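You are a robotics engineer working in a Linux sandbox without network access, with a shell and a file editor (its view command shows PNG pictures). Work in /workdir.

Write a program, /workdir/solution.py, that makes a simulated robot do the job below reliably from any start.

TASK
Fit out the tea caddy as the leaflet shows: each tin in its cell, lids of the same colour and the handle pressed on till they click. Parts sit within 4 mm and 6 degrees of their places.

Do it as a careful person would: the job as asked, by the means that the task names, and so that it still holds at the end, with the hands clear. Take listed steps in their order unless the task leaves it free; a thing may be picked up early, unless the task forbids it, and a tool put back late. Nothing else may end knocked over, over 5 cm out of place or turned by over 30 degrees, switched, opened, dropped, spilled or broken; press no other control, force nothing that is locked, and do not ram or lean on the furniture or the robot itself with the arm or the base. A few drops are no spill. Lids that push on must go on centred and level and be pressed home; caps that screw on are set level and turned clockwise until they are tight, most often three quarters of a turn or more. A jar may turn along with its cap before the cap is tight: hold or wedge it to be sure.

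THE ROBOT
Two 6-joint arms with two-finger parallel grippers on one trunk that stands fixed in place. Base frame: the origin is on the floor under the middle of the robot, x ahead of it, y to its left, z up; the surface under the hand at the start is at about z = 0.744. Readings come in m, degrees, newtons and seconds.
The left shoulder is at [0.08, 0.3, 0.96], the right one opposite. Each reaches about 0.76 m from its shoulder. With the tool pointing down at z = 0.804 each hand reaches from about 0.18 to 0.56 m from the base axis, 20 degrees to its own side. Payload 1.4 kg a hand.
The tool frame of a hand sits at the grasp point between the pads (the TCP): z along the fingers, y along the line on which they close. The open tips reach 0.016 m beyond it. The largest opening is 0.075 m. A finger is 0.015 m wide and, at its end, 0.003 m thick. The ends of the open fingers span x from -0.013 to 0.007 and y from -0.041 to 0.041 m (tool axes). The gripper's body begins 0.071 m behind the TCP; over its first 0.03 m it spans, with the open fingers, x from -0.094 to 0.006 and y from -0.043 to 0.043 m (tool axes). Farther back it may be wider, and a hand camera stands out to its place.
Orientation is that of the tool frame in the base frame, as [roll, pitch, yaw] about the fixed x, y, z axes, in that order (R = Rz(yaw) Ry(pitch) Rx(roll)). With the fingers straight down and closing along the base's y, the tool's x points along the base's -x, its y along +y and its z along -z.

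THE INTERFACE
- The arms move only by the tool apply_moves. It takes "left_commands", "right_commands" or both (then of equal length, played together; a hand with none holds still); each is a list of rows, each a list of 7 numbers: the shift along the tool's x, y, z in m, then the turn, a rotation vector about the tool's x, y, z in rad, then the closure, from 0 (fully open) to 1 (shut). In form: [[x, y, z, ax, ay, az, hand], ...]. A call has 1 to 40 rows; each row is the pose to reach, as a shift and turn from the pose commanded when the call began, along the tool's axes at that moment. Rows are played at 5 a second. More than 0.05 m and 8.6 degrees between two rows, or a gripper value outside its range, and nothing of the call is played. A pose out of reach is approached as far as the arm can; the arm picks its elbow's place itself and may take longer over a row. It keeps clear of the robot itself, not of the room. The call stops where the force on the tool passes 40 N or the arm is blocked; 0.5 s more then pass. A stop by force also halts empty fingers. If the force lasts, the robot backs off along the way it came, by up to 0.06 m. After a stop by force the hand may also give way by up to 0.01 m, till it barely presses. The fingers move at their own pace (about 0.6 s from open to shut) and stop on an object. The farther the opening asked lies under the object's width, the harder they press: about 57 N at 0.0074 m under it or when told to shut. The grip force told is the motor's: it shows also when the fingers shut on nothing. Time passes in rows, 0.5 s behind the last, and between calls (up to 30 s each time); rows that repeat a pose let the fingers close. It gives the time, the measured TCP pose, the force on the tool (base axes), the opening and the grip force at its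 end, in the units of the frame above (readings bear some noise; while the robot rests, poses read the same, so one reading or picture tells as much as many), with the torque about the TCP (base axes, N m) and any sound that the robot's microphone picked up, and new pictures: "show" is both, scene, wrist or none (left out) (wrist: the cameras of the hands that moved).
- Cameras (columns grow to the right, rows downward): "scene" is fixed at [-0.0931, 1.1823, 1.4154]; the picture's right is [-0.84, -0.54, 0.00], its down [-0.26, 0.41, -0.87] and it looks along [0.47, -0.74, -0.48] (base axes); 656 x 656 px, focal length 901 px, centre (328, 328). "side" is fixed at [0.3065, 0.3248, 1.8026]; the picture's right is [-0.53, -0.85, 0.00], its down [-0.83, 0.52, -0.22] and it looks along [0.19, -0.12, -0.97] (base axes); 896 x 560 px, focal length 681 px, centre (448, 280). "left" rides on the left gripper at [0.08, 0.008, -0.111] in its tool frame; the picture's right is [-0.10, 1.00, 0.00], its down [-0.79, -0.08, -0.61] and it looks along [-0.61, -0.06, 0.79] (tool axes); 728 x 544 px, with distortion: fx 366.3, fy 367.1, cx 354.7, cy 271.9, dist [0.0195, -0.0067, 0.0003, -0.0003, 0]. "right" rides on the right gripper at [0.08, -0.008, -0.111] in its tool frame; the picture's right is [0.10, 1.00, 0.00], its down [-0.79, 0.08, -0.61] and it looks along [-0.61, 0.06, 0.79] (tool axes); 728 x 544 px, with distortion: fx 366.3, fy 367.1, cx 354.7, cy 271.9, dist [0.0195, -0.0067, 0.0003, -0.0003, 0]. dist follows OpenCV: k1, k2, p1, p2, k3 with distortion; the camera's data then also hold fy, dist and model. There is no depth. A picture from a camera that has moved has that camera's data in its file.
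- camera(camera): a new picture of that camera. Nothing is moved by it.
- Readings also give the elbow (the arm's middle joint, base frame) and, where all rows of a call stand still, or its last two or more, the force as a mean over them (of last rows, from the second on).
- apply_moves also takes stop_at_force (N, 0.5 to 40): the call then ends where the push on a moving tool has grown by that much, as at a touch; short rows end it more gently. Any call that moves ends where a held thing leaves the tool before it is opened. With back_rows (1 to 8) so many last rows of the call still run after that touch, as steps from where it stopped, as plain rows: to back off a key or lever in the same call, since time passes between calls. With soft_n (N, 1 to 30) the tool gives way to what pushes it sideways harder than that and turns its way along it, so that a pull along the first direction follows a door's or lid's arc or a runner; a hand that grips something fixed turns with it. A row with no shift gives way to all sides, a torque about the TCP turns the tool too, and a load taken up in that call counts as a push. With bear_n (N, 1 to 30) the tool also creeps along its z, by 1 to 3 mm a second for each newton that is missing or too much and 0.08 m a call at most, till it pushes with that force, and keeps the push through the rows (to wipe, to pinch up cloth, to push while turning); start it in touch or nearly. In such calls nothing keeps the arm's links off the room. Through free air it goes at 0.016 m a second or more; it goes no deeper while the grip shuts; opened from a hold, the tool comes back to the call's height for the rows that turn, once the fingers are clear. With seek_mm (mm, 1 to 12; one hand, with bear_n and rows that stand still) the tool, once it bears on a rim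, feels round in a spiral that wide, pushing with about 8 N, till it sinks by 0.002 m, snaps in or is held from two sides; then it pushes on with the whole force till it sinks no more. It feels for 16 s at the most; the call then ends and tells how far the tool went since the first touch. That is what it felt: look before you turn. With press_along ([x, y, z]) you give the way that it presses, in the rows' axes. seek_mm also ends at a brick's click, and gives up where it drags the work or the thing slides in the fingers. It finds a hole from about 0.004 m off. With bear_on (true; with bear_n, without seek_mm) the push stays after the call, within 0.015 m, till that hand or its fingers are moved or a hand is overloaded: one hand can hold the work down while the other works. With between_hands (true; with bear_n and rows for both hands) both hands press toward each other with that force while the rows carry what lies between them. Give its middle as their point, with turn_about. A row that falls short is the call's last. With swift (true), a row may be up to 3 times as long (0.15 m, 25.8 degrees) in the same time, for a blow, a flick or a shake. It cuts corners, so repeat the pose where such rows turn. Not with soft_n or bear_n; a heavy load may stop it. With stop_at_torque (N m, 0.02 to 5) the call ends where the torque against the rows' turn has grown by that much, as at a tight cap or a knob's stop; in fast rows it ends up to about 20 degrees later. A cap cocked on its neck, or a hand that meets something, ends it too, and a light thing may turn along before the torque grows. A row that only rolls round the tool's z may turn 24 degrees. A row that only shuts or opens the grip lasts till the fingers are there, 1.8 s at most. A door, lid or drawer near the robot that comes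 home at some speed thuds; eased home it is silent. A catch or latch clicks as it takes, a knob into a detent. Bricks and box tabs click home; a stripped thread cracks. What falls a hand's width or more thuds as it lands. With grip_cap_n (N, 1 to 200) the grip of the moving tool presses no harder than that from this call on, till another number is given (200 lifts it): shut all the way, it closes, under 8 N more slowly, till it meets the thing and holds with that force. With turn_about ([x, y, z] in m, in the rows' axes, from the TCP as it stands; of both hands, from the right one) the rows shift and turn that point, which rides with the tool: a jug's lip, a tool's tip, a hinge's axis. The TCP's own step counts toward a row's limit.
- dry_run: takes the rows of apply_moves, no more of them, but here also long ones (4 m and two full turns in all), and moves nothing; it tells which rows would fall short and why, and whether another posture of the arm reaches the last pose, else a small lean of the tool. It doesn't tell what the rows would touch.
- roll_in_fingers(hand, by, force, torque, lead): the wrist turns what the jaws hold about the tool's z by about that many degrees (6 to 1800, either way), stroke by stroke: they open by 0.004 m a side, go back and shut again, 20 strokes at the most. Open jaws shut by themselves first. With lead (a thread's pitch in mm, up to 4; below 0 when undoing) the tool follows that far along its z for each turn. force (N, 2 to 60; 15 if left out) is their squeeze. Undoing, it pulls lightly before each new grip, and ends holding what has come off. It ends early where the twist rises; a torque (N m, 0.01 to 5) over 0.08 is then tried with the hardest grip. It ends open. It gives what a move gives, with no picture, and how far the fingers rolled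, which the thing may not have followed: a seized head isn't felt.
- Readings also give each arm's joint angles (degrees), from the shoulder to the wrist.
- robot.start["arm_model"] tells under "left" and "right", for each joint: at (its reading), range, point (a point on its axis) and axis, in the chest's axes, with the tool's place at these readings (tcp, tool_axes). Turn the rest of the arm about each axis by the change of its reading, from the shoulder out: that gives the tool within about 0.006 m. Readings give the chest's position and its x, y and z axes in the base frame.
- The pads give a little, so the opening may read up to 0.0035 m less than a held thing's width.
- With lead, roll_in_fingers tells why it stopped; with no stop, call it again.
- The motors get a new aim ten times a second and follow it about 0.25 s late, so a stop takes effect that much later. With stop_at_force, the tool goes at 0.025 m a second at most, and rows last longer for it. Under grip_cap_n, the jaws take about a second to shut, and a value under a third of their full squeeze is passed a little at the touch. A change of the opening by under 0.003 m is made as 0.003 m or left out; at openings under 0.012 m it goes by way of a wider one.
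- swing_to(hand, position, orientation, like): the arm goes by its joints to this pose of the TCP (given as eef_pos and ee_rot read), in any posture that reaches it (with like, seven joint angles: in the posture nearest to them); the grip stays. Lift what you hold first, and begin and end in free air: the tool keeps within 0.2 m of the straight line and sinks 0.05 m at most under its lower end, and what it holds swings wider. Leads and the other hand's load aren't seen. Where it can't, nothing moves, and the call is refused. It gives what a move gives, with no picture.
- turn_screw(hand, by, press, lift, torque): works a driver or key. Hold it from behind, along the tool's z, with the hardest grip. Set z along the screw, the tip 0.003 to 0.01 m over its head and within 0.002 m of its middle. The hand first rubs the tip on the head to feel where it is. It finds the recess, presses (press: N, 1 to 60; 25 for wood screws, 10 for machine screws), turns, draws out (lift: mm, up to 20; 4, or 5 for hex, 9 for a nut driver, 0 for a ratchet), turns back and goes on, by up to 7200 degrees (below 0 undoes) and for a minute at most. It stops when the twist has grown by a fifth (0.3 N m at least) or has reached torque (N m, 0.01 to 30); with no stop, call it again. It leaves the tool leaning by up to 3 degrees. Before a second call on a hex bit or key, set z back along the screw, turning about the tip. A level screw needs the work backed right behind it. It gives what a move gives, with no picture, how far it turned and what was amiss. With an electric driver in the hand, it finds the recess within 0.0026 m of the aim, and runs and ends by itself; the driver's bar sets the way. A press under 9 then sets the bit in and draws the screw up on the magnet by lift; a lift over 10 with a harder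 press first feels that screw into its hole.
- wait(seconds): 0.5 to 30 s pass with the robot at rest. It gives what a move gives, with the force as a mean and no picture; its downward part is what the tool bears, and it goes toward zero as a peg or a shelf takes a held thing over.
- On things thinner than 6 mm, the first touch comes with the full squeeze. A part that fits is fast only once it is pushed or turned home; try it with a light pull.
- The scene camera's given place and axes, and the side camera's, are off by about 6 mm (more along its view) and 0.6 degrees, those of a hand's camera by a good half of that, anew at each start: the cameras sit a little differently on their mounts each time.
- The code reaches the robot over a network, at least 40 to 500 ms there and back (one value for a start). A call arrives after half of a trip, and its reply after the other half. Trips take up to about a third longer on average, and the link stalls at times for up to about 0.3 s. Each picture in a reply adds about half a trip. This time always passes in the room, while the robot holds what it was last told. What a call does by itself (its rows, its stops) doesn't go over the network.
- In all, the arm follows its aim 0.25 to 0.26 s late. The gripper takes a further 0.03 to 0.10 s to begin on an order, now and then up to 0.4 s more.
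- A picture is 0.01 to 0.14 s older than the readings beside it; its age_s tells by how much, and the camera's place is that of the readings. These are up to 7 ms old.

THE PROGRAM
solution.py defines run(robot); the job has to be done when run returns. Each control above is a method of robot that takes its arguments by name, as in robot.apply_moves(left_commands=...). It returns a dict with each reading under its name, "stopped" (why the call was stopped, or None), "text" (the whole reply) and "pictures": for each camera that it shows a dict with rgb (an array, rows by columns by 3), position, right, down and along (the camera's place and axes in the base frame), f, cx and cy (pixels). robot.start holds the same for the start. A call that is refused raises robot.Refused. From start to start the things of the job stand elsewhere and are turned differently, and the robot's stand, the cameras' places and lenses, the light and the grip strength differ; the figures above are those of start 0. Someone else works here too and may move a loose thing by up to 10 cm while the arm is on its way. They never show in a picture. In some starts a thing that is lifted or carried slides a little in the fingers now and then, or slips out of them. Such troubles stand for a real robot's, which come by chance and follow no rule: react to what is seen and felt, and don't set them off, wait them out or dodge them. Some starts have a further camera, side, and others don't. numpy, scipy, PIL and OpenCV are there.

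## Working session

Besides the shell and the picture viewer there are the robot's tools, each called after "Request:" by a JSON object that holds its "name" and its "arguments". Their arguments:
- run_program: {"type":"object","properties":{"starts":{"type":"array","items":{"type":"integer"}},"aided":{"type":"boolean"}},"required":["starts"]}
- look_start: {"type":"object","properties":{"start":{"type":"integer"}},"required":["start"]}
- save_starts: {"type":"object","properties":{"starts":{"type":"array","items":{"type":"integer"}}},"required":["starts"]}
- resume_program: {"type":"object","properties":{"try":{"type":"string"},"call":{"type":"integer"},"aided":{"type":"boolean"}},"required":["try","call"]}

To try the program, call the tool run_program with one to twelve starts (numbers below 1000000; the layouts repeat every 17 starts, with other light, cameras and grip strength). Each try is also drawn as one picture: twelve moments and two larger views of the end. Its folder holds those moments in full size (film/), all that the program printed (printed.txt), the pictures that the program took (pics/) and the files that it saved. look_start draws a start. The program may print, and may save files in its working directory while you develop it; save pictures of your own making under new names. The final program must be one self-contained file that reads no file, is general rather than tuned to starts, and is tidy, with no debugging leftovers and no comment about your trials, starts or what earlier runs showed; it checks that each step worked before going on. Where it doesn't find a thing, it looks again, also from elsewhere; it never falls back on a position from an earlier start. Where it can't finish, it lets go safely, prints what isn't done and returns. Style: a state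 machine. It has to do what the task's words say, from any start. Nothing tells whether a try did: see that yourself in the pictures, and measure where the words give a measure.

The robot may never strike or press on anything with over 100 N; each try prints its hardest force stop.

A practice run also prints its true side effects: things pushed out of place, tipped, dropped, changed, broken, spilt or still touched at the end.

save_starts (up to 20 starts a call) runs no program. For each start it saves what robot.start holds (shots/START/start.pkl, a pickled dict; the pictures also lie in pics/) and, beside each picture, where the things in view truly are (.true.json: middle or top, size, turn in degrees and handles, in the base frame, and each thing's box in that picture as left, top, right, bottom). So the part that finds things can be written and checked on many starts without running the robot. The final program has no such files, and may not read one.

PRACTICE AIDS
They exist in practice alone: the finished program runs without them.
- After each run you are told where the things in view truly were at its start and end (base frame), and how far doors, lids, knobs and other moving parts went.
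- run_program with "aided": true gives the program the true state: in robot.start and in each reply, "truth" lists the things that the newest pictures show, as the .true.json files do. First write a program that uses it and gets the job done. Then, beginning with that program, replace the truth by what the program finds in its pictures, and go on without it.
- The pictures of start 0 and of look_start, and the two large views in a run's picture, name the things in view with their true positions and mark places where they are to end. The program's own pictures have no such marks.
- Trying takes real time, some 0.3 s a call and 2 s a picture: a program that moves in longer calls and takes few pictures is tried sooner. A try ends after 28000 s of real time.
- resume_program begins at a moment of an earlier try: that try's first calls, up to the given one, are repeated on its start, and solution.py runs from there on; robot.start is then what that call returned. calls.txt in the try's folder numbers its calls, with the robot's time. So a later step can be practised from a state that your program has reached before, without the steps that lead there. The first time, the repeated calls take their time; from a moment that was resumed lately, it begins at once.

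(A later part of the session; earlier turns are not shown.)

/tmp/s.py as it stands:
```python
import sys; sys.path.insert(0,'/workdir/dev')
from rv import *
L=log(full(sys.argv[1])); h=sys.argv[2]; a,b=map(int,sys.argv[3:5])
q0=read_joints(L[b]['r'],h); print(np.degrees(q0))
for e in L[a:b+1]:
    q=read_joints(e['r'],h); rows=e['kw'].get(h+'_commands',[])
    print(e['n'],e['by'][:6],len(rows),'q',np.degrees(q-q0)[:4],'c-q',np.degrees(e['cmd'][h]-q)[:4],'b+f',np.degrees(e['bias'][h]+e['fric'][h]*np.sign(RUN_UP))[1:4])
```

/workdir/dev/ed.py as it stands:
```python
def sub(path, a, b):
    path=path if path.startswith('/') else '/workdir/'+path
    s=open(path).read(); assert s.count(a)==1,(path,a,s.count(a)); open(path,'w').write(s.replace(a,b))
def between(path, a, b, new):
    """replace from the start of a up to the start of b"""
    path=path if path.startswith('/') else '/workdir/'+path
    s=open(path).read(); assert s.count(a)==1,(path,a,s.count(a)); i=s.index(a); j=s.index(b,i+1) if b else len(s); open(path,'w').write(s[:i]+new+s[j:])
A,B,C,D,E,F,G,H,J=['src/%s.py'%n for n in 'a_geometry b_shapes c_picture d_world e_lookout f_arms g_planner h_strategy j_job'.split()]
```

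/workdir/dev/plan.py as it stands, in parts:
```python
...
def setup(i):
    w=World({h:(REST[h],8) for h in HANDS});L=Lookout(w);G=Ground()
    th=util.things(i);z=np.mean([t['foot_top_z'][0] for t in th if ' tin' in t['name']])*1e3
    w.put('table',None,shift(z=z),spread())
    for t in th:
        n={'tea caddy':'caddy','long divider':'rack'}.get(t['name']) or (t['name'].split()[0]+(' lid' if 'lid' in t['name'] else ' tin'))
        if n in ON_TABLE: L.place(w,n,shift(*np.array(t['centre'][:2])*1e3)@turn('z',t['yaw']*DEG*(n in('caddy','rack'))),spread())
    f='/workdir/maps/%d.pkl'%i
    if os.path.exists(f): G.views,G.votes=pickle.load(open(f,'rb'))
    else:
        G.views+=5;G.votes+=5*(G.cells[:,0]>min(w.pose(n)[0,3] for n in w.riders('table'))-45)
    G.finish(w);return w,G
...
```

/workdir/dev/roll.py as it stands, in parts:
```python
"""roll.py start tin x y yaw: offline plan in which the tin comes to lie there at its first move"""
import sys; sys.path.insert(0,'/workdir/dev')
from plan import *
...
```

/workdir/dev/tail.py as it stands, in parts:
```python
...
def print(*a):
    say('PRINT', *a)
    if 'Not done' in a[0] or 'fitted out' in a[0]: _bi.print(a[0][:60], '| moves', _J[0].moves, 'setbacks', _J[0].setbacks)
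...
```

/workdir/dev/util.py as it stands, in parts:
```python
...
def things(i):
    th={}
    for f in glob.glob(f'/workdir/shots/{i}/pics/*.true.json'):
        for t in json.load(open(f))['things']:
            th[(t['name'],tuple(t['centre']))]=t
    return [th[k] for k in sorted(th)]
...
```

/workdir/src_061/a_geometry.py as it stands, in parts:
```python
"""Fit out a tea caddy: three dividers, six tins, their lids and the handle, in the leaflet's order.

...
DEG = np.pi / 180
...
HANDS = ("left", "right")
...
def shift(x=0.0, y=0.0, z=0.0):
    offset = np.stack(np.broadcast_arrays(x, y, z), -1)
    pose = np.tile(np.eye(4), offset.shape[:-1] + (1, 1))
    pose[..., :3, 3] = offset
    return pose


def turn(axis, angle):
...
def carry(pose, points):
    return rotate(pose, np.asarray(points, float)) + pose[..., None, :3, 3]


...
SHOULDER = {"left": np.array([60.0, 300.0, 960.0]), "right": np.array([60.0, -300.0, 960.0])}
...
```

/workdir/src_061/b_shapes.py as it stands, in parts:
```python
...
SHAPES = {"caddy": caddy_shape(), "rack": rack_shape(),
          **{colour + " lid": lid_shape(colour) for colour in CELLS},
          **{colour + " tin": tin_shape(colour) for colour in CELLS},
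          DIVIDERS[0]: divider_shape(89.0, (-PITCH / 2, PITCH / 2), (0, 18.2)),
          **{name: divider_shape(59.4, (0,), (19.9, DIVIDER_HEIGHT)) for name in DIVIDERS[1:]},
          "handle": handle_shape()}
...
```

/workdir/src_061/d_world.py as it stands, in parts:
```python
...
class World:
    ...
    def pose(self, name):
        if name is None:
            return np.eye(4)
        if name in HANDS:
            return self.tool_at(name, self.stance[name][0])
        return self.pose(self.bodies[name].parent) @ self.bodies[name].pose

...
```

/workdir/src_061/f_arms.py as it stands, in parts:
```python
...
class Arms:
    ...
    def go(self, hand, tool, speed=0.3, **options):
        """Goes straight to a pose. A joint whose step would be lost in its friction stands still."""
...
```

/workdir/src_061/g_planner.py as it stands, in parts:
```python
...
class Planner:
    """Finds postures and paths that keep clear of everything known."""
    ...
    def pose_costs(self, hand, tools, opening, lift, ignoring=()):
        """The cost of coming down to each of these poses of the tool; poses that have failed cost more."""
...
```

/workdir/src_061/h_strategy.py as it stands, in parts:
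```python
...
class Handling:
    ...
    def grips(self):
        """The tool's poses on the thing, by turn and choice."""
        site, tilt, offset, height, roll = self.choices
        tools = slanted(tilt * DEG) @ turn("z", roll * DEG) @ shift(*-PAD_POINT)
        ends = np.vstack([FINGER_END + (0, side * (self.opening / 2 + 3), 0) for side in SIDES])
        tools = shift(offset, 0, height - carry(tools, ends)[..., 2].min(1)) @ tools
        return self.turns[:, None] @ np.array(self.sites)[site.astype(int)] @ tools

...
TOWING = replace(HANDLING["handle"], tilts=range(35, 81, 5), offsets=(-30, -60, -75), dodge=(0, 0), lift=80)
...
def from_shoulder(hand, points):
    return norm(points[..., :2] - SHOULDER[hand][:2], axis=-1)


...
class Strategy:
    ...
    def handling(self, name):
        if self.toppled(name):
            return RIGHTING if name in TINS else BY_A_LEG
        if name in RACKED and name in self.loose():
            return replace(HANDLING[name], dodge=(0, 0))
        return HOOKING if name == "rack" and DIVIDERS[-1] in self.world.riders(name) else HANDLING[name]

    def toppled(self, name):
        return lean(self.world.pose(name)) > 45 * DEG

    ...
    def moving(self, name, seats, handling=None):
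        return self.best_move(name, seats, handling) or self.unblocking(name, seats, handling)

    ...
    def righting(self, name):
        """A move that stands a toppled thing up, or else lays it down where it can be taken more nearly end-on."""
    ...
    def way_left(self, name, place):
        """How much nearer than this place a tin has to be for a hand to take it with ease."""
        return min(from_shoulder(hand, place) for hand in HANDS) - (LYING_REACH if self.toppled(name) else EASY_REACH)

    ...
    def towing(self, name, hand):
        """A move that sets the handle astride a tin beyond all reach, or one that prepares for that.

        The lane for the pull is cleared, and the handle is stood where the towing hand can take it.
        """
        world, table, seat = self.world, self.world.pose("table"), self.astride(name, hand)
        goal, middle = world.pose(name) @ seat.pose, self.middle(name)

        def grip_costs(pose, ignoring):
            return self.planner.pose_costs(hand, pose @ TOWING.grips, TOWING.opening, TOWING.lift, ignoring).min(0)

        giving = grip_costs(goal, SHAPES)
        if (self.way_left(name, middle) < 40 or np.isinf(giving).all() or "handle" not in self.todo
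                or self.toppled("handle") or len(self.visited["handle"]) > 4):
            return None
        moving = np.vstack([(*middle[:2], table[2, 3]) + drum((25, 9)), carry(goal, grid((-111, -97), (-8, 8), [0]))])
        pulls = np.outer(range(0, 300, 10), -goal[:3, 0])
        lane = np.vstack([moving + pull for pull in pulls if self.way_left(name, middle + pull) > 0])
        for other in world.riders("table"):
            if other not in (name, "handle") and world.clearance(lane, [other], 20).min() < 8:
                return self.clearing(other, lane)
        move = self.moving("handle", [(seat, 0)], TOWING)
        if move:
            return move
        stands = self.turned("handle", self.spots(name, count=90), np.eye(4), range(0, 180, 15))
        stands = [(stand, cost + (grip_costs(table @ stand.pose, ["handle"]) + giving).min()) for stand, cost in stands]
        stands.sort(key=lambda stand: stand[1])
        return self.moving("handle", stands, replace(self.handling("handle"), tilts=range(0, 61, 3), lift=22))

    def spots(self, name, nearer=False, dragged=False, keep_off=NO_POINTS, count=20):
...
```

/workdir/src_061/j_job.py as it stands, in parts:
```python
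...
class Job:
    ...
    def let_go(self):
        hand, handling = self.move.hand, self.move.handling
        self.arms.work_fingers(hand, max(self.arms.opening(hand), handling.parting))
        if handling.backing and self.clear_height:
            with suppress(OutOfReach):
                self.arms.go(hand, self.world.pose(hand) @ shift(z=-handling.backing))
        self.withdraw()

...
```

```bash
cd /workdir/dev; export OMP_NUM_THREADS=1; cat > /tmp/l11.py <<'EOF'
import sys,os; sys.path.insert(0,'/workdir/dev')
from util import *
from collections import Counter
ids=sorted(int(x) for x in os.listdir('/workdir/shots'))
for lay in (11,1):
  for i in ids:
    if i%17==lay:
        th=things(i);c=[t for t in th if t['name']=='tea caddy']
        near=sorted(th,key=lambda t:t['centre'][0])
        z=np.mean([t['foot_top_z'][0] for t in th if ' tin' in t['name']])
        sel=near[:4] if lay==11 else near[-1:]
        print(i,'z %.3f'%z,[(t['name'].replace(' tin','').replace(' tea',' T'),int(t['centre'][0]*1e3),int(t['centre'][1]*1e3)) for t in sel])
EOF
python /tmp/l11.py
```

```text
11 z 0.734 [('blue lid', 158, -219), ('purple lid', 208, -85), ('short divider', 232, -306), ('green lid', 256, -184)]
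28 z 0.743 [('purple lid', 306, 70), ('orange lid', 330, -244), ('blue lid', 365, -60), ('blue T', 381, 163)]
45 z 0.732 [('blue lid', 158, -219), ('purple lid', 208, -85), ('short divider', 232, -306), ('green lid', 256, -184)]
62 z 0.733 [('blue lid', 158, -219), ('purple lid', 208, -85), ('short divider', 232, -306), ('green lid', 256, -184)]
79 z 0.743 [('purple lid', 306, 70), ('orange lid', 330, -244), ('blue lid', 365, -60), ('blue T', 381, 163)]
96 z 0.749 [('purple lid', 306, 70), ('orange lid', 330, -244), ('blue lid', 365, -60), ('blue T', 381, 163)]
215 z 0.741 [('purple lid', 306, 70), ('orange lid', 330, -244), ('blue lid', 365, -60), ('blue T', 381, 163)]
232 z 0.745 [('purple lid', 306, 70), ('orange lid', 330, -244), ('blue lid', 365, -60), ('blue T', 381, 163)]
249 z 0.747 [('purple lid', 306, 70), ('orange lid', 330, -244), ('blue lid', 365, -60), ('blue T', 381, 163)]
266 z 0.744 [('purple lid', 306, 70), ('orange lid', 330, -244), ('blue lid', 365, -60), ('blue T', 381, 163)]
283 z 0.733 [('blue lid', 158, -219), ('purple lid', 208, -85), ('short divider', 232, -306), ('green lid', 256, -184)]
300 z 0.734 [('blue lid', 158, -219), ('purple lid', 208, -85), ('short divider', 232, -306), ('green lid', 256, -184)]
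317 z 0.733 [('blue lid', 158, -219), ('purple lid', 208, -85), ('short divider', 232, -306), ('green lid', 256, -184)]
334 z 0.732 [('blue lid', 158, -219), ('purple lid', 208, -85), ('short divider', 232, -306), ('green lid', 256, -184)]
351 z 0.742 [('purple lid', 306, 70), ('orange lid', 330, -244), ('blue lid', 365, -60), ('blue T', 381, 163)]
368 z 0.750 [('purple lid', 306, 70), ('orange lid', 330, -244), ('blue lid', 365, -60), ('blue T', 381, 163)]
402 z 0.736 [('blue lid', 158, -219), ('purple lid', 208, -85), ('short divider', 232, -306), ('green lid', 256, -184)]
419 z 0.737 [('orange lid', 4, -324), ('blue lid', 158, -219), ('purple lid', 208, -85), ('short divider', 232, -306)]
436 z 0.742 [('purple lid', 306, 70), ('orange lid', 330, -244), ('blue lid', 365, -60), ('blue T', 381, 163)]
453 z 0.748 [('purple lid', 306, 70), ('orange lid', 330, -244), ('blue lid', 365, -60), ('blue T', 381, 163)]
1 z 0.739 [('green T', 687, 693)]
18 z 0.730 [('green T', 895, 63)]
35 z 0.733 [('green T', 1024, 155)]
52 z 0.744 [('green T', 976, 4)]
69 z 0.741 [('green T', 629, 735)]
86 z 0.748 [('green T', 976, 4)]
205 z 0.740 [('green T', 629, 735)]
222 z 0.746 [('green T', 976, 4)]
239 z 0.733 [('green T', 1024, 155)]
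256 z 0.733 [('green T', 1024, 155)]
273 z 0.740 [('green T', 976, 4)]
290 z 0.740 [('green T', 629, 735)]
307 z 0.745 [('green T', 976, 4)]
324 z 0.748 [('green T', 976, 4)]
341 z 0.739 [('green T', 687, 693)]
358 z 0.744 [('green T', 976, 4)]
409 z 0.734 [('green T', 1024, 155)]
426 z 0.740 [('green T', 976, 4)]
443 z 0.742 [('green T', 976, 4)]
```

```bash
cd /workdir; python dev/mo.py 062_start1038 342_right 342_left; grep -n -E "^SHOULDER|^ARM_SPHERES|^HAND_SPHERES|^FLANGE|^LOWEST|^HIGHEST" -A3 src/a_geometry.py | head -40; sed -n '120,201p' src/b_shapes.py
```

```text
114:SHOULDER = {"left": np.array([60.0, 300.0, 960.0]), "right": np.array([60.0, -300.0, 960.0])}
115-UPPER_ARM, FOREARM, FOREARM_BEND = 264.0, np.hypot(245, 60), np.arctan2(245, 60)
116-JOINTS = (((0, 0, 0), "z", 1), ((20, 0, 0), "y", 1), ((0, 0, UPPER_ARM), "y", 1),
117-          ((245, 0, 60), "y", 1), ((74, 0, 0), "z", -1), ((0, 0, 0), "x", 1))
118:FLANGE = shift(166.3, 0, -44) @ turn("y", 90 * DEG)
119:LOWEST = np.array([-120, -80, -72, -85, -85, -114]) * DEG
120:HIGHEST = np.array([120, 112, 80, 85, 85, 114]) * DEG
121-SWING, LIFT, PLANE, ALL = (np.isin(range(6), joints) for joints in (0, 1, (1, 2, 3), range(6)))
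122-
123-
def divider_shape(length, notches, web):
    """A board with notches at the given places; the web is the span of height that they leave."""
    stops = [-length, *(x + side * 3.1 for x, side in product(notches, SIDES)), length]
    spans = [web if k % 2 else (0, DIVIDER_HEIGHT) for k in range(len(stops) - 1)]
    lower, upper = ([(x, span[k]) for *ends, span in zip(stops, stops[1:], spans) for x in ends] for k in (0, 1))
    outline = [corner for corner in lower + upper[::-1] if (lower + upper).count(corner) == 1]
    lines = [((x0, y, z0), (x1, y, z1))
             for (x0, z0), (x1, z1) in zip(outline, outline[1:] + outline[:1]) for y in (-2.5, 2.5)]
    return Shape([box(ends, 2.5, span) for *ends, span in zip(stops, stops[1:], spans)],
                 lines + [((x, -2.5, z), (x, 2.5, z)) for x, z in outline],
                 paint={"wood": grid(np.linspace(4 - length, length - 4, 6), (-2.5, 2.5), (4, 19, 34))})


def handle_shape():
    legs = [box((side * 96.7, side * 100.7), 8, (0, GRIP_HEIGHT + 2)) for side in SIDES]
    bar, grip = (box(x, y, (GRIP_HEIGHT - z, GRIP_HEIGHT + z)) for x, y, z in ((100.7, 8, 2), (49.3, 8.9, 6.4)))
    return Shape([*legs, bar, grip], [line for solid in (*legs, bar, grip) for line in wires(solid)],
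                 paint={"brown": np.vstack([grid(range(-44, 45, 11), (-8.9, 8.9), [GRIP_HEIGHT]),
                                            grid(range(-44, 45, 11), [0], [GRIP_HEIGHT + 6.4])])})


def tin_shape(colour):
    body = drum((25.2, 0), (25.2, 60.5), (23.6, 61.6))
    neck = drum((23.6, 61.6), (23.6, 68), (22, TIN_HEIGHT))
    return Shape([body, neck], rings=[(25.2, 1), (25.2, 40.3), (25.2, 58.6), (23.6, 61.6), (21.75, TIN_HEIGHT)],
                 flanks=[(25.2, 1, 58)], paint={colour: drum((25.2, 6), (25.2, 20), (25.2, 34))})


def lid_shape(colour):
    return Shape([drum((25.7, 0), (25.7, 12.7), (24.3, LID_HEIGHT))], rings=[(25.5, 0), (25.6, 12.7)],
                 brows=[(24.4, LID_HEIGHT)], flanks=[(25.7, 0, 11), (25.7, 0, 12)],
                 paint={colour: drum((22, LID_HEIGHT), (12, LID_HEIGHT), (25.7, 7))})


def gripper_shape(opening):
    """A finger's corners are given as x, the distance behind the pad's face, and z."""
    tip, knee, hip = (7.05, 2.85, 15.9), (7.15, 7.6, -11.15), (7.5, 25.1, -53.9)
    heel, ankle, root = (-3.85, 0, 15.9), (-16.65, 0, 2.1), (-50.05, 2.25, -35)
    waist = [knee, (7, 0, -11), (-28, 1, -11), (-28, 7, -11)]
    pieces = [[tip, (7, 0, 15.9), heel, (-3.85, 2.8, 15.9), ankle, *waist],
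              [*waist, root, hip, (7, 2, -54), (-68, 3, -54), (-68, 25, -54)]]
    outline = np.array([(tip, knee), (knee, hip), ((7.05, 0, 15.9), heel), (heel, ankle), (ankle, root)])
    solids = [box((-96, 6), 43, (-84, -66)), drum((29, -84), (29, -195)) - (44, 0, 0)]
    lines = []
    for side in SIDES:
        solids += [(np.array(piece) + (0, opening / 2, 0)) * (1, side, 1)
                   for piece in (*pieces, box((-96, 7.4), (2, 25), (-68, -54)))]
        lines += list((outline + (0, opening / 2, 0)) * (1, side, 1))
    return Shape(solids + [box((-96, 7.4), opening / 2 + 3, (-70, -62))], lines)


ARM_SPHERES = ((1, (0, 0, 130), 50), (2, (0, 0, 0), 55), (2, (55, 0, 45), 50), (2, (120, 0, 55), 42),
               (2, (185, 0, 60), 42), (3, (0, 0, 0), 48), (3, (74, 0, 0), 42), (3, (74, 0, 68), 40),
               (6, (-44, 0, -110), 40), (6, (30, 0, -122), 22), (6, (88, 0, -120), 25))
HAND_SPHERES = ((6, (0, 0, -5), 42), *((6, (x, y, -60), 42) for x in (-20, -70) for y in (-30, 30)))


def spheres(hand, joints, table):
    """Centres and radii of spheres that are given by link, place and radius."""
    poses = links(hand, joints)
    return (np.concatenate([carry(poses[link], [place]) for link, place, _ in table], -2),
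            np.array([radius for *_, radius in table]))


# ---------------------------------------------------------------- the parts, as the leaflet shows them

CELLS = dict(zip(("green", "red", "yellow", "blue", "orange", "purple"),
                 grid((PITCH / 2, -PITCH / 2), (-PITCH, 0, PITCH))[:, ::-1]))
DIVIDERS = ("long divider", "first short divider", "second short divider")
TINS = tuple(colour + " tin" for colour in CELLS)
LIDS = tuple(colour + " lid" for colour in CELLS)
RACKED = dict(zip((*DIVIDERS, "handle"), (0, -40, -80, 40)))
SHAPES = {"caddy": caddy_shape(), "rack": rack_shape(),
          **{colour + " lid": lid_shape(colour) for colour in CELLS},
          **{colour + " tin": tin_shape(colour) for colour in CELLS},
          DIVIDERS[0]: divider_shape(89.0, (-PITCH / 2, PITCH / 2), (0, 18.2)),
          **{name: divider_shape(59.4, (0,), (19.9, DIVIDER_HEIGHT)) for name in DIVIDERS[1:]},
          "handle": handle_shape()}
LYING = {**dict.fromkeys(TINS, [shift(z=25.2) @ turn("y", 90 * DEG) @ shift(z=-20)]),
         "handle": [shift(z=height) @ turn("x", angle * DEG) @ shift(z=-GRIP_HEIGHT)
                    for height, angle in ((8.9, 90), (8.9, 102), (8.9, 82), (6.4, 180))]}
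LABEL = grid(range(-12, 13, 3), [-66], range(13, 32, 3))
```

View /workdir/v/a.png

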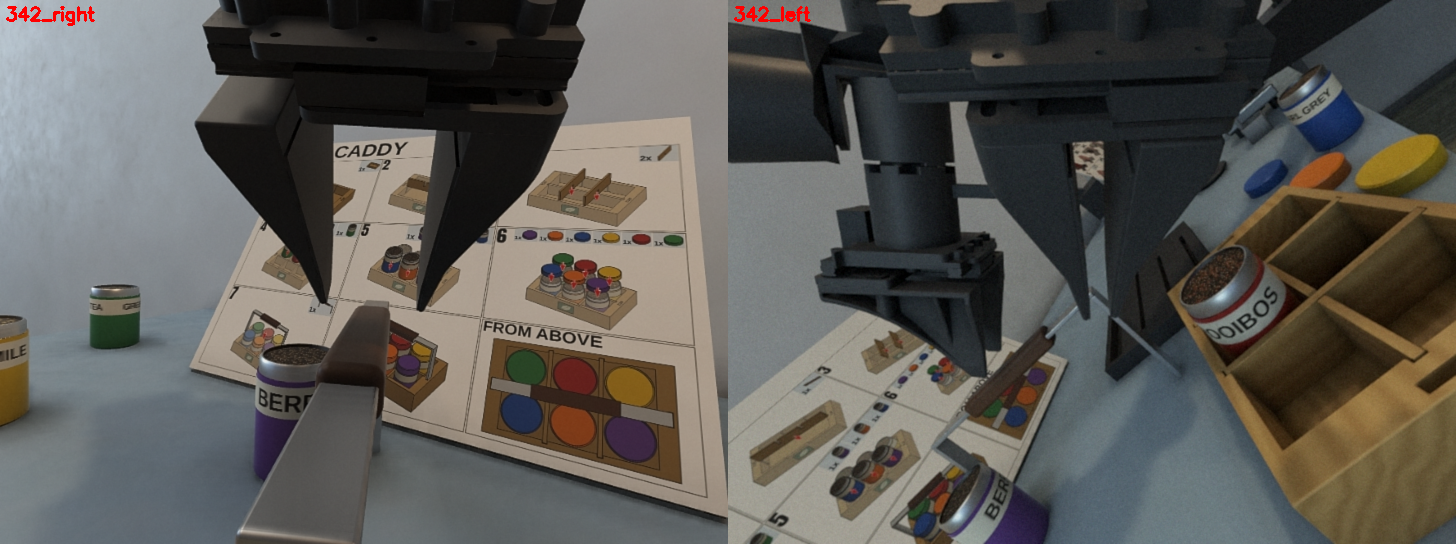

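```bash
cd /workdir; sed -n '60,217p' src/f_arms.py
```

```text
        self.bias = {hand: np.zeros(6) for hand in HANDS}
        self.extra_friction = {hand: np.zeros(6) for hand in HANDS}
        self.clicks = 0

    def read_stance(self):
        return {hand: (read_joints(self.reply, hand), round(self.reply[hand + "_width"] * 1000, 1)) for hand in HANDS}

    def joints(self, hand):
        return self.world.stance[hand][0]

    def opening(self, hand):
        return self.world.stance[hand][1]

    def note(self, reply):
        self.reply = reply
        self.clicks += reply["text"].count("snap") + reply["text"].count("click")
        self.world.take_stance(self.read_stance())

    def play(self, commands, hold=0, **options):
        """Sends rows of commanded joint angles and holds the last."""
        count = max(map(len, commands.values())) + hold
        for first in range(0, count, ROWS):
            rows, ends = {}, {}
            for hand, path in commands.items():
                part = np.array(path)[np.minimum(np.arange(first, min(first + ROWS, count)), len(path) - 1)]
                part = np.clip(part, LOWEST - OVERRUN, HIGHEST + OVERRUN)
                steps = to_vector(inv(forward(hand, self.command[hand])) @ forward(hand, part))
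                closures = np.full(len(steps), self.closure[hand])
                rows[hand + "_commands"] = np.c_[steps[:, :3] / 1000, steps[:, 3:], closures].tolist()
                ends[hand] = part[-1]
            self.note(self.robot.apply_moves(**rows, **options))
            self.command.update(ends)
            stop = self.reply["stopped"]
            if stop or "out of reach" in self.reply["text"]:
                for hand in commands:
                    self.regain(hand)
                raise Setback(stop) if stop else OutOfReach("the arm fell short")

    def regain(self, hand):
        """Commands the pose that the hand has got to, so that the next rows count from a known one."""
        self.command[hand], like = self.joints(hand), list(self.reply[hand + "_joint angles"])
        like[3] = max(like[3], 30)
        with suppress(self.robot.Refused):
            self.note(self.robot.swing_to(hand=hand, position=list(self.reply[hand + "_eef_pos"]),
                                          orientation=list(self.reply[hand + "_ee_rot"]), like=like))

    def pictures(self, hands, show):
        at_ease = {hand: self.led(hand, self.joints(hand), 0) for hand in hands}
        self.play({hand: ramp(hand, self.command[hand], at_ease[hand]) for hand in hands}, show=show)
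        taken = self.reply["pictures"]
        return [Picture(name, taken[name]) for name in (*hands, *FIXED_CAMERAS) if name in taken]

    def strain(self, hand, joints, effort):
        """How far the joints give under an effort: a point of the tool and the force that it exerts."""
        return torques(hand, joints + self.world.joint_error(hand, joints), *effort) / STIFFNESS

    def led(self, hand, joints, side, effort=NO_EFFORT):
        """The command that brings each joint to its angle, turning to the given side."""
        friction = FRICTION + self.extra_friction[hand] + FRICTION_PER_LEVER * np.abs(World.levers(hand, joints))
        return joints + self.bias[hand] + side * friction + self.strain(hand, joints, effort)

    def follow(self, paths, speed=1.0, learning=0.0, effort=NO_EFFORT):
        """Moves along dense paths of joint readings; in free air, the lag that is left tunes the lead."""
        commands, sides, slacks = {}, {}, dict(self.world.slack)
        for hand, path in paths.items():
            side = [np.zeros(6)]
            for step in np.diff(path, axis=0):
                side.append(np.clip(side[-1] + step / LEAST_TURN, -1, 1))
                slacks[hand] = np.clip(slacks[hand] - step, -BACKLASH, BACKLASH)
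            led = self.led(hand, path, np.array([side[1], *side[1:]]), effort)
            commands[hand] = np.vstack([ramp(hand, self.command[hand], led[0]), paced(hand, led, speed)])
            sides[hand] = np.trunc(side[-1])
        self.play(commands, hold=1)
        for hand, path in paths.items():
            turned_back = np.ptp(path, axis=0) > np.abs(path[-1] - path[0]) + BACKLASH
            self.world.slack[hand] = np.where(turned_back, slacks[hand], self.world.slack[hand])
            lag = learning / 2 * np.clip(path[-1] - self.joints(hand), -0.6 * DEG, 0.6 * DEG)
            self.bias[hand] = np.clip(self.bias[hand] + lag * np.abs(sides[hand]), -DEG, DEG)
            self.extra_friction[hand] = np.clip(self.extra_friction[hand] + lag * sides[hand], -0.7 * DEG, 0.7 * DEG)

    def slopes(self, hand):
        """How each joint's turn moves the load, or else the tool: outward, sideways, up, and about those axes."""
        joints = self.joints(hand)
        place = self.world.pose((self.world.riders(hand) + [hand])[0])[:3, 3]
        frame = inv(shift(*place) @ turn("z", joints[0])) @ self.world.pose(hand)
        return ERROR_WEIGHTS[:, None] * adjoint(frame) @ jacobian(hand, joints)

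    def shared_out(self, hand, steps, moving):
        """The steps of the moving joints alone that do most nearly the same."""
        slopes = self.slopes(hand)
        extra = steps * ~moving @ (np.linalg.pinv(slopes * moving) @ slopes).T
        return (steps + extra / max(1, np.abs(extra).max() / (2 * DEG))) * moving

    def joints_for(self, hand, tools):
        joints = self.world.joints_for(hand, tools)
        if leeway(joints).min() < min(-2.5 * DEG, leeway(self.joints(hand)) - DEG):
            raise OutOfReach("a joint is at its limit")
        return joints

    def go(self, hand, tool, speed=0.3, **options):
        """Goes straight to a pose. A joint whose step would be lost in its friction stands still."""
        start, joints = self.world.pose(hand), self.joints(hand)
        motion = to_vector(inv(start) @ tool)
        shares = np.linspace(0, 1, 2 + int(norm(motion[:3]) / 6))[:, None]
        path = self.joints_for(hand, start @ to_pose(shares * motion))
        steps = self.shared_out(hand, path - path[0], np.abs(path - path[0]).max(0) > LEAST_STEP)
        self.follow({hand: joints + steps + shares * self.lost_motion(hand, steps[-1] - steps[-2])}, speed, **options)

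    def lost_motion(self, hand, step):
        """How far the readings turn, on such a step, before the joints follow."""
        return (step != 0) * self.world.slack[hand] + np.sign(step) * BACKLASH

    def rise(self, hand, height):
        try:
            self.go(hand, shift(z=height) @ self.world.pose(hand), 0.25, learning=0.5 * (height > 15))
        except OutOfReach:
            self.dip(hand, -height)

    def dip(self, hand, depth):
        """Lowers the hand with the shoulder alone, which adds no error of the other joints."""
        joints = self.joints(hand)
        self.follow({hand: between(joints, joints - LIFT * depth / self.slopes(hand)[2, 1])}, 0.1)

    def settle(self, hand, tool, tolerance, above=0.0):
        """Gets to a pose in free air, or to where a dip leads to it, and tells whether that took a move.

        The joints that are off back away and come in again, always from the same side, so that they lag alike.
        """
        for attempt in range(9):
            joints, slopes = self.joints(hand), self.slopes(hand)
            step = self.joints_for(hand, tool) - joints + LIFT * above / slopes[2, 1]
            error = slopes @ step
            error -= slopes[:, 1] / slopes[2, 1] * np.clip(error[2], -above / 3, above / 3)
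            moving = CORRECTING[np.abs(error) > tolerance * (1 + attempt / 8)].any(0)
            if not moving.any():
                break
            goal = joints + self.shared_out(hand, step, moving) + self.lost_motion(hand, moving * RUN_UP)
            self.follow({hand: between(joints, goal - moving * RUN_UP, goal)}, 0.2, 1 / min(1.4 + attempt, 3.5))
        return attempt > 0

    def push(self, hand, point, *forces, drive=1):
        """Exerts one force after the other with a point of the tool; the drive is the share of friction made up for."""
        rows, joints = [self.command[hand]], self.joints(hand)
        for force in forces:
            side = drive * np.clip(self.strain(hand, joints, (point, force)) / (0.5 * DEG), -1, 1)
            rows += list(ramp(hand, rows[-1], self.led(hand, joints, side, (point, force))))
        self.play({hand: rows[1:]}, hold=2)

    def relax(self, hand):
        self.push(hand, *NO_EFFORT)

    def set_opening(self, hand, opening):
        """Takes effect with the hand's next rows."""
        self.closure[hand] = float(np.clip(1 - opening / WIDE_OPEN, 0, 1))

    def work_fingers(self, hand, opening):
        self.set_opening(hand, opening)
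        self.play({hand: [self.command[hand]]}, hold=3)
```

```bash
cd /workdir; cat > solution.py <<'EOF'
import cv2
def run(robot):
    r = robot.camera(camera="scene")
    cv2.imwrite("now.png", r["pictures"]["scene"]["rgb"][250:520, 150:650, ::-1].repeat(2, 0).repeat(2, 1))
EOF
```

```text
(no output)
```

Request:
{"name": "resume_program", "arguments": {"try": "062_start1038", "call": 296}}

```text
start 1038: the program ran to its end; ended at 830 s after 1 calls; force stops 0; side effects: none; picture: runs/063_start1038/film.png
truly, at the start (base frame, m): tea caddy middle [0.672, 0.032, 0.754], turned -126.0 degrees; long divider middle [0.544, -0.222, 0.756], turned -108.0 degrees; short divider middle [0.468, -0.197, 0.756], turned -108.0 degrees; short divider middle [0.506, -0.209, 0.756], turned -108.0 degrees; green tea tin middle [1.023, 0.155, 0.768], turned 106.0 degrees; red tea tin middle [0.699, 0.398, 0.768], turned 86.0 degrees; yellow tea tin middle [0.809, 0.157, 0.768], turned 15.0 degrees; blue tea tin middle [0.514, 0.113, 0.768], turned -119.0 degrees; orange tea tin middle [0.899, 0.264, 0.768], turned -164.0 degrees; purple tea tin middle [0.751, -0.064, 0.768], turned -7.0 degrees; green tin lid middle [0.51, 0.018, 0.739], turned 126.0 degrees; red tin lid middle [0.602, 0.157, 0.739], turned -21.0 degrees; yellow tin lid middle [0.411, -0.009, 0.739], turned -28.0 degrees; blue tin lid middle [0.334, -0.194, 0.739], turned -175.0 degrees; orange tin lid middle [0.35, -0.097, 0.739], turned -74.0 degrees; purple tin lid middle [0.695, 0.264, 0.739], turned 112.0 degrees
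truly, at the end (base frame, m): tea caddy middle [0.487, 0.027, 0.754], turned -103.0 degrees; long divider middle [0.486, 0.027, 0.757], turned -103.0 degrees; short divider middle [0.48, -0.002, 0.757], turned 167.0 degrees; short divider middle [0.493, 0.056, 0.757], turned 167.0 degrees; green tea tin middle [1.023, 0.155, 0.768], turned 106.0 degrees; red tea tin middle [0.515, 0.022, 0.774], turned 53.0 degrees; yellow tea tin middle [0.828, 0.156, 0.768], turned 34.0 degrees; blue tea tin middle [0.275, -0.139, 0.768], turned -158.0 degrees; orange tea tin middle [0.899, 0.264, 0.768], turned -164.0 degrees; purple tea tin middle [0.751, -0.064, 0.768], turned -7.0 degrees; green tin lid middle [0.531, 0.232, 0.739], turned -15.0 degrees; red tin lid middle [0.592, 0.31, 0.739], turned -12.0 degrees; yellow tin lid middle [0.354, -0.018, 0.739], turned 61.0 degrees; blue tin lid middle [0.334, -0.194, 0.739], turned -175.0 degrees; orange tin lid middle [0.35, -0.097, 0.739], turned -74.0 degrees; purple tin lid middle [0.695, 0.264, 0.739], turned 112.0 degrees
```

```bash
cd /workdir; cp dev/solution_062.py solution.py; ls runs/063_start1038
```

```text
calls.txt
film
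film.png
now.png
pics
printed.txt
solution.py
```

View /workdir/runs/063_start1038/now.png

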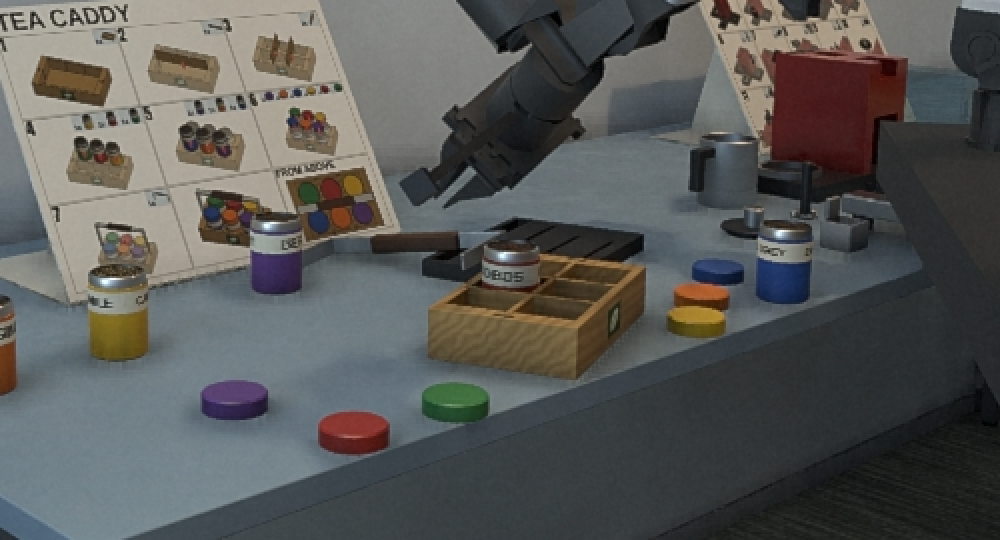

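```bash
cd /workdir/dev; export OMP_NUM_THREADS=1; python - <<'EOF'
from ed import *
sub(J,'''            with suppress(OutOfReach):
                self.arms.go(hand, self.world.pose(hand) @ shift(z=-handling.backing))
''','''            backed = self.world.pose(hand) @ shift(z=-handling.backing)
            self.clear_height = max(self.clear_height, backed[2, 3] + handling.lift)
            with suppress(OutOfReach):
                self.arms.go(hand, backed)
''')
sub(H,'''        if (self.way_left(name, middle) < 40 or np.isinf(giving).all() or "handle" not in self.todo
                or self.toppled("handle") or len(self.visited["handle"]) > 4):
            return None
''','''        if (self.way_left(name, middle) < 40 or np.isinf(giving).all() or "handle" not in self.todo
                or len(self.visited["handle"]) > 8):
            return None
        if self.toppled("handle"):
            return self.righting("handle")
''')
sub(H,'''        return self.moving("handle", stands, replace(self.handling("handle"), tilts=range(0, 61, 3), lift=22))
''','''        handling = replace(self.handling("handle"), tilts=range(0, 61, 3), lift=22, backing=45)
        return self.moving("handle", stands, handling)
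''')
EOF
time python plan.py 35 52 18 1 69 165
```

```text
35 31s [bT l2 d127] [gL l6 d226] [rL l24 d164] [yL l1 d244] [caddy r50 d221].... [handle r18 d328] [TOW yT l55 x-30 (3.2)]. FAIL-gT. pT:r68(8) [pL l39 d164] [TOW oT l65 x-60 (5.4)]........
52 33s [bT r2 d225] [gL r1 d182] [rL l24 d135] [caddy r30 d224].... [handle r15 d579] [TOW yT l65 x-30 (4.1)]. FAIL-gT.. [TOW oT l70 x-30 (4.5)]........
18 25s [gL r1 d106] [caddy l40 d80]..... [pL l6 d77] [handle r42 d495] [TOW gT l70 x-75 (6.2)]........ [bL~ r52 d68] bL:l49(5) [handle l15 d99]..
1 22s [caddy l0 d28]... gT:l68(6)............
69 15s ................
165 25s [gL l24 d361] [yL l1 d128] [caddy l30 d171] [bL r34 d241] [oL r39 d172] [rack r45 d210]........ [handle r42 d680] [TOW bT l60 x-75 (5.1)]..... [oL~ l52 d120]. [handle r50 d117] bL:r34(6). [rack r45 d200]
real	1m20.882s
user	2m23.220s
sys	0m4.935s
```

```bash
cd /workdir/dev; export OMP_NUM_THREADS=1; grep -n -E "GRIP_HEIGHT.*=|RACK_TOP.*=" ../src/b_shapes.py; cat > /tmp/reach.py <<'EOF'
import sys; sys.path.insert(0,'/workdir/dev')
from plan import *
w,G=setup(52);P=Planner(w,G);hand='right';table=w.pose('table')
b=np.arctan2(*(w.pose('green tin')[:3,3]-SHOULDER[hand])[1::-1]);print([from_shoulder(h,w.pose('green tin')[:3,3]) for h in HANDS])
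for tilt in (65,70,73,76,79):
  for off in (-75,-92):
    Hh=replace(TOWING,tilts=[tilt],offsets=(off,));out=[]
    R=np.arange(600,1000,1.0)
    for pitch,foot in ((0,0.6),(0,9),(0,25),(4,20),(4,30),(8,32),(8,40)):
        poses=shift(*SHOULDER[hand][:2])@table@turn('z',b)@shift(R,0,foot)@turn('y',-pitch*DEG)@shift(-96.7)
        c=P.pose_costs(hand,poses@Hh.grips[0,0],18,0,SHAPES);ok=np.isfinite(c)
        out.append('p%d f%d: %s'%(pitch,foot,'%d-%d(%.0f)'%(R[ok].min(),R[ok].max(),c[ok][-1]) if ok.any() else '-'))
    print(tilt,off,' | '.join(out))
EOF
python /tmp/reach.py
```

```text
90:RACK_TOP, RACK_FLOOR = 17.8, 5.0
91:DIVIDER_HEIGHT, TIN_HEIGHT, LID_HEIGHT, GRIP_HEIGHT = 38.0, 71.1, 14.0, 101.2
117:    return Shape([plate], wires(plate) + wires(box(102, (31.3, 49.2), (RACK_TOP, RACK_TOP))), paint=paint)
[np.float64(962.6380420490352), np.float64(965.1279707893664)]
65 -75 p0 f0: 600-911(4) | p0 f9: 600-911(5) | p0 f25: 600-909(4) | p4 f20: 600-928(5) | p4 f30: 600-927(4) | p8 f32: 600-942(4) | p8 f40: 600-942(4)
65 -92 p0 f0: 600-928(4) | p0 f9: 600-928(5) | p0 f25: 600-926(4) | p4 f20: 600-945(5) | p4 f30: 600-944(4) | p8 f32: 600-959(4) | p8 f40: 600-959(4)
70 -75 p0 f0: 600-924(4) | p0 f9: 600-924(5) | p0 f25: 600-923(4) | p4 f20: 600-939(5) | p4 f30: 600-939(5) | p8 f32: 600-951(4) | p8 f40: 600-951(4)
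70 -92 p0 f0: 600-941(4) | p0 f9: 600-941(5) | p0 f25: 600-940(4) | p4 f20: 600-956(5) | p4 f30: 600-956(5) | p8 f32: 617-968(4) | p8 f40: 602-968(4)
73 -75 p0 f0: 600-930(4) | p0 f9: 600-930(4) | p0 f25: 600-930(4) | p4 f20: 600-944(4) | p4 f30: 600-944(4) | p8 f32: 639-955(4) | p8 f40: 626-956(5)
73 -92 p0 f0: 600-947(4) | p0 f9: 600-947(4) | p0 f25: 600-947(4) | p4 f20: 600-961(4) | p4 f30: 600-961(4) | p8 f32: 659-972(4) | p8 f40: 647-972(4)
76 -75 p0 f0: 600-936(4) | p0 f9: 600-936(4) | p0 f25: 600-936(4) | p4 f20: 619-949(5) | p4 f30: 602-949(4) | p8 f32: 677-959(6) | p8 f40: 667-959(4)
76 -92 p0 f0: 600-953(4) | p0 f9: 600-953(4) | p0 f25: 600-953(4) | p4 f20: 638-966(5) | p4 f30: 621-966(4) | p8 f32: 696-975(5) | p8 f40: 687-976(5)
79 -75 p0 f0: 611-941(5) | p0 f9: 600-941(4) | p0 f25: 600-941(4) | p4 f20: 659-952(4) | p4 f30: 645-953(5) | p8 f32: - | p8 f40: 703-961(4)
79 -92 p0 f0: 628-958(5) | p0 f9: 614-958(4) | p0 f25: 600-958(4) | p4 f20: 677-969(4) | p4 f30: 664-970(5) | p8 f32: - | p8 f40: 722-978(5)
```

```bash
cd /workdir/dev; export OMP_NUM_THREADS=1; ls ../maps | tr '\n' ' ' | cut -c1-600; echo; cat > /tmp/reach.py <<'EOF'
import sys; sys.path.insert(0,'/workdir/dev')
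from plan import *
w,G=setup(52);P=Planner(w,G);hand='right';table=w.pose('table')
b=np.arctan2(*(w.pose('green tin')[:3,3]-SHOULDER[hand])[1::-1])
R=np.arange(900,1000,1.0);pts=np.vstack(SHAPES['handle'].solids)
for tilt in (55,60,65,70,75):
    Hh=replace(TOWING,tilts=[tilt],offsets=(-92,));res=[]
    for pitch,roll in product((0,4,7),(25,35,45,55)):
        best=(0,)
        for yaw in range(0,36,5):
            sk=turn('z',yaw*DEG)@turn('y',-pitch*DEG)@turn('x',roll*DEG)@shift(-96.7);foot=7-carry(sk,pts)[:,2].min()
            poses=shift(*SHOULDER[hand][:2])@table@turn('z',b)@shift(R,0,foot)@sk
            ok=np.isfinite(P.pose_costs(hand,poses@Hh.grips[0,0],18,80,SHAPES))
            best=max(best,(R[ok].max(initial=0),yaw,round(foot)))
        res.append('p%d r%d %d y%d f%d'%(pitch,roll,*best))
    print(tilt,' | '.join(res))
EOF
python /tmp/reach.py; python - <<'EOF'
import cv2,glob
fs=sorted(glob.glob('/workdir/shots/52/pics/*.png'))+sorted(glob.glob('/workdir/shots/86/pics/*scene.png'))+sorted(glob.glob('/workdir/shots/*/pics/*side.png'))
fs=[f for f in fs if int(f.split('/')[3]) in (52,86,222,273,307,324,358,426,443) and ('scene' in f or 'side' in f)][:3]
print(fs)
import numpy as np
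cv2.imwrite('/workdir/v/a.png',np.hstack([cv2.resize(im:=cv2.imread(f),None,fx=480/im.shape[0],fy=480/im.shape[0]) for f in fs]))
EOF
```

```text
0.pkl 1.pkl 10.pkl 100.pkl 11.pkl 13.pkl 14.pkl 15.pkl 165.pkl 18.pkl 2.pkl 20.pkl 22.pkl 23.pkl 27.pkl 28.pkl 29.pkl 3.pkl 30.pkl 33.pkl 4.pkl 5.pkl 6.pkl 7.pkl 70.pkl 8.pkl 9.pkl w165.pkl 

55 p0 r25 0 y35 f10 | p0 r35 0 y35 f12 | p0 r45 0 y35 f13 | p0 r55 0 y35 f14 | p4 r25 0 y35 f24 | p4 r35 0 y35 f25 | p4 r45 0 y35 f26 | p4 r55 0 y35 f27 | p7 r25 910 y0 f34 | p7 r35 905 y0 f36 | p7 r45 0 y35 f37 | p7 r55 0 y35 f38
60 p0 r25 0 y35 f10 | p0 r35 0 y35 f12 | p0 r45 0 y35 f13 | p0 r55 0 y35 f14 | p4 r25 914 y0 f24 | p4 r35 911 y0 f25 | p4 r45 907 y0 f26 | p4 r55 0 y35 f27 | p7 r25 927 y0 f34 | p7 r35 922 y0 f36 | p7 r45 916 y0 f37 | p7 r55 903 y0 f38
65 p0 r25 914 y0 f10 | p0 r35 912 y0 f12 | p0 r45 909 y0 f13 | p0 r55 903 y0 f14 | p4 r25 931 y0 f24 | p4 r35 927 y0 f25 | p4 r45 922 y0 f26 | p4 r55 911 y0 f27 | p7 r25 942 y0 f34 | p7 r35 937 y0 f36 | p7 r45 928 y0 f37 | p7 r55 914 y0 f38
70 p0 r25 929 y0 f10 | p0 r35 927 y0 f12 | p0 r45 924 y0 f13 | p0 r55 916 y0 f14 | p4 r25 945 y0 f24 | p4 r35 941 y0 f25 | p4 r45 933 y0 f26 | p4 r55 922 y0 f27 | p7 r25 955 y0 f34 | p7 r35 949 y0 f36 | p7 r45 938 y0 f37 | p7 r55 924 y0 f38
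75 p0 r25 943 y0 f10 | p0 r35 941 y0 f12 | p0 r45 935 y0 f13 | p0 r55 926 y0 f14 | p4 r25 957 y0 f24 | p4 r35 951 y0 f25 | p4 r45 942 y0 f26 | p4 r55 931 y0 f27 | p7 r25 964 y0 f34 | p7 r35 956 y0 f36 | p7 r45 945 y0 f37 | p7 r55 0 y35 f38
['/workdir/shots/52/pics/000_scene.png', '/workdir/shots/52/pics/000_side.png', '/workdir/shots/86/pics/000_scene.png']
```

View /workdir/v/a.png

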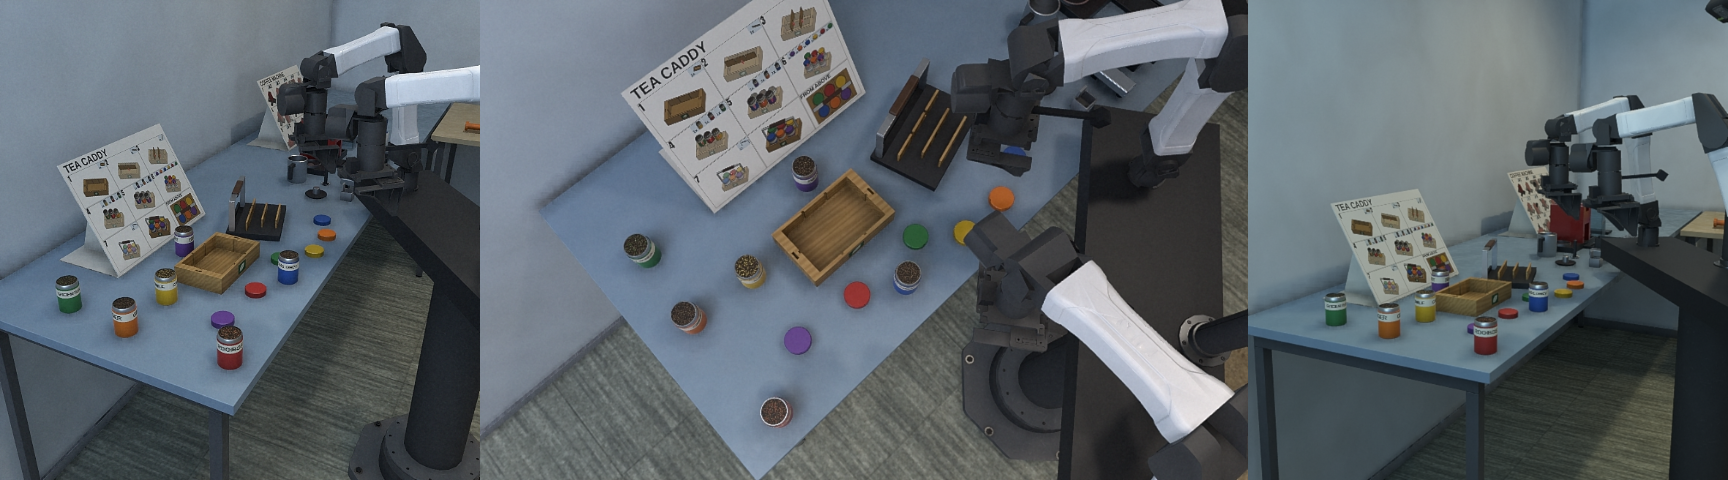

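```bash
cd /workdir/dev; export OMP_NUM_THREADS=1; sed -i 's/for yaw in range(0,36,5)/for yaw in range(-40,1,5)/; s/,18,80,SHAPES/,18,28,SHAPES/; s/for tilt in (55,60,65,70,75)/for tilt in (60,66,72,76)/; s/product((0,4,7),(25,35,45,55))/product((0,3,6),(30,45,60))/' /tmp/reach.py; python /tmp/reach.py
```

```text
60 p0 r30 935 y-20 f11 | p0 r45 957 y-25 f13 | p0 r60 972 y-30 f14 | p3 r30 946 y-20 f21 | p3 r45 965 y-25 f23 | p3 r60 977 y-30 f24 | p6 r30 957 y-20 f32 | p6 r45 972 y-25 f33 | p6 r60 979 y-30 f35
66 p0 r30 948 y-15 f11 | p0 r45 965 y-25 f13 | p0 r60 976 y-30 f14 | p3 r30 958 y-15 f21 | p3 r45 972 y-25 f23 | p3 r60 979 y-30 f24 | p6 r30 967 y-15 f32 | p6 r45 978 y-25 f33 | p6 r60 981 y-25 f35
72 p0 r30 959 y-15 f11 | p0 r45 971 y-20 f13 | p0 r60 978 y-25 f14 | p3 r30 968 y-15 f21 | p3 r45 977 y-20 f23 | p3 r60 981 y-25 f24 | p6 r30 975 y-15 f32 | p6 r45 981 y-20 f33 | p6 r60 982 y-25 f35
76 p0 r30 965 y-15 f11 | p0 r45 974 y-20 f13 | p0 r60 979 y-25 f14 | p3 r30 972 y-15 f21 | p3 r45 979 y-20 f23 | p3 r60 981 y-25 f24 | p6 r30 978 y-15 f32 | p6 r45 982 y-20 f33 | p6 r60 0 y0 f35
```

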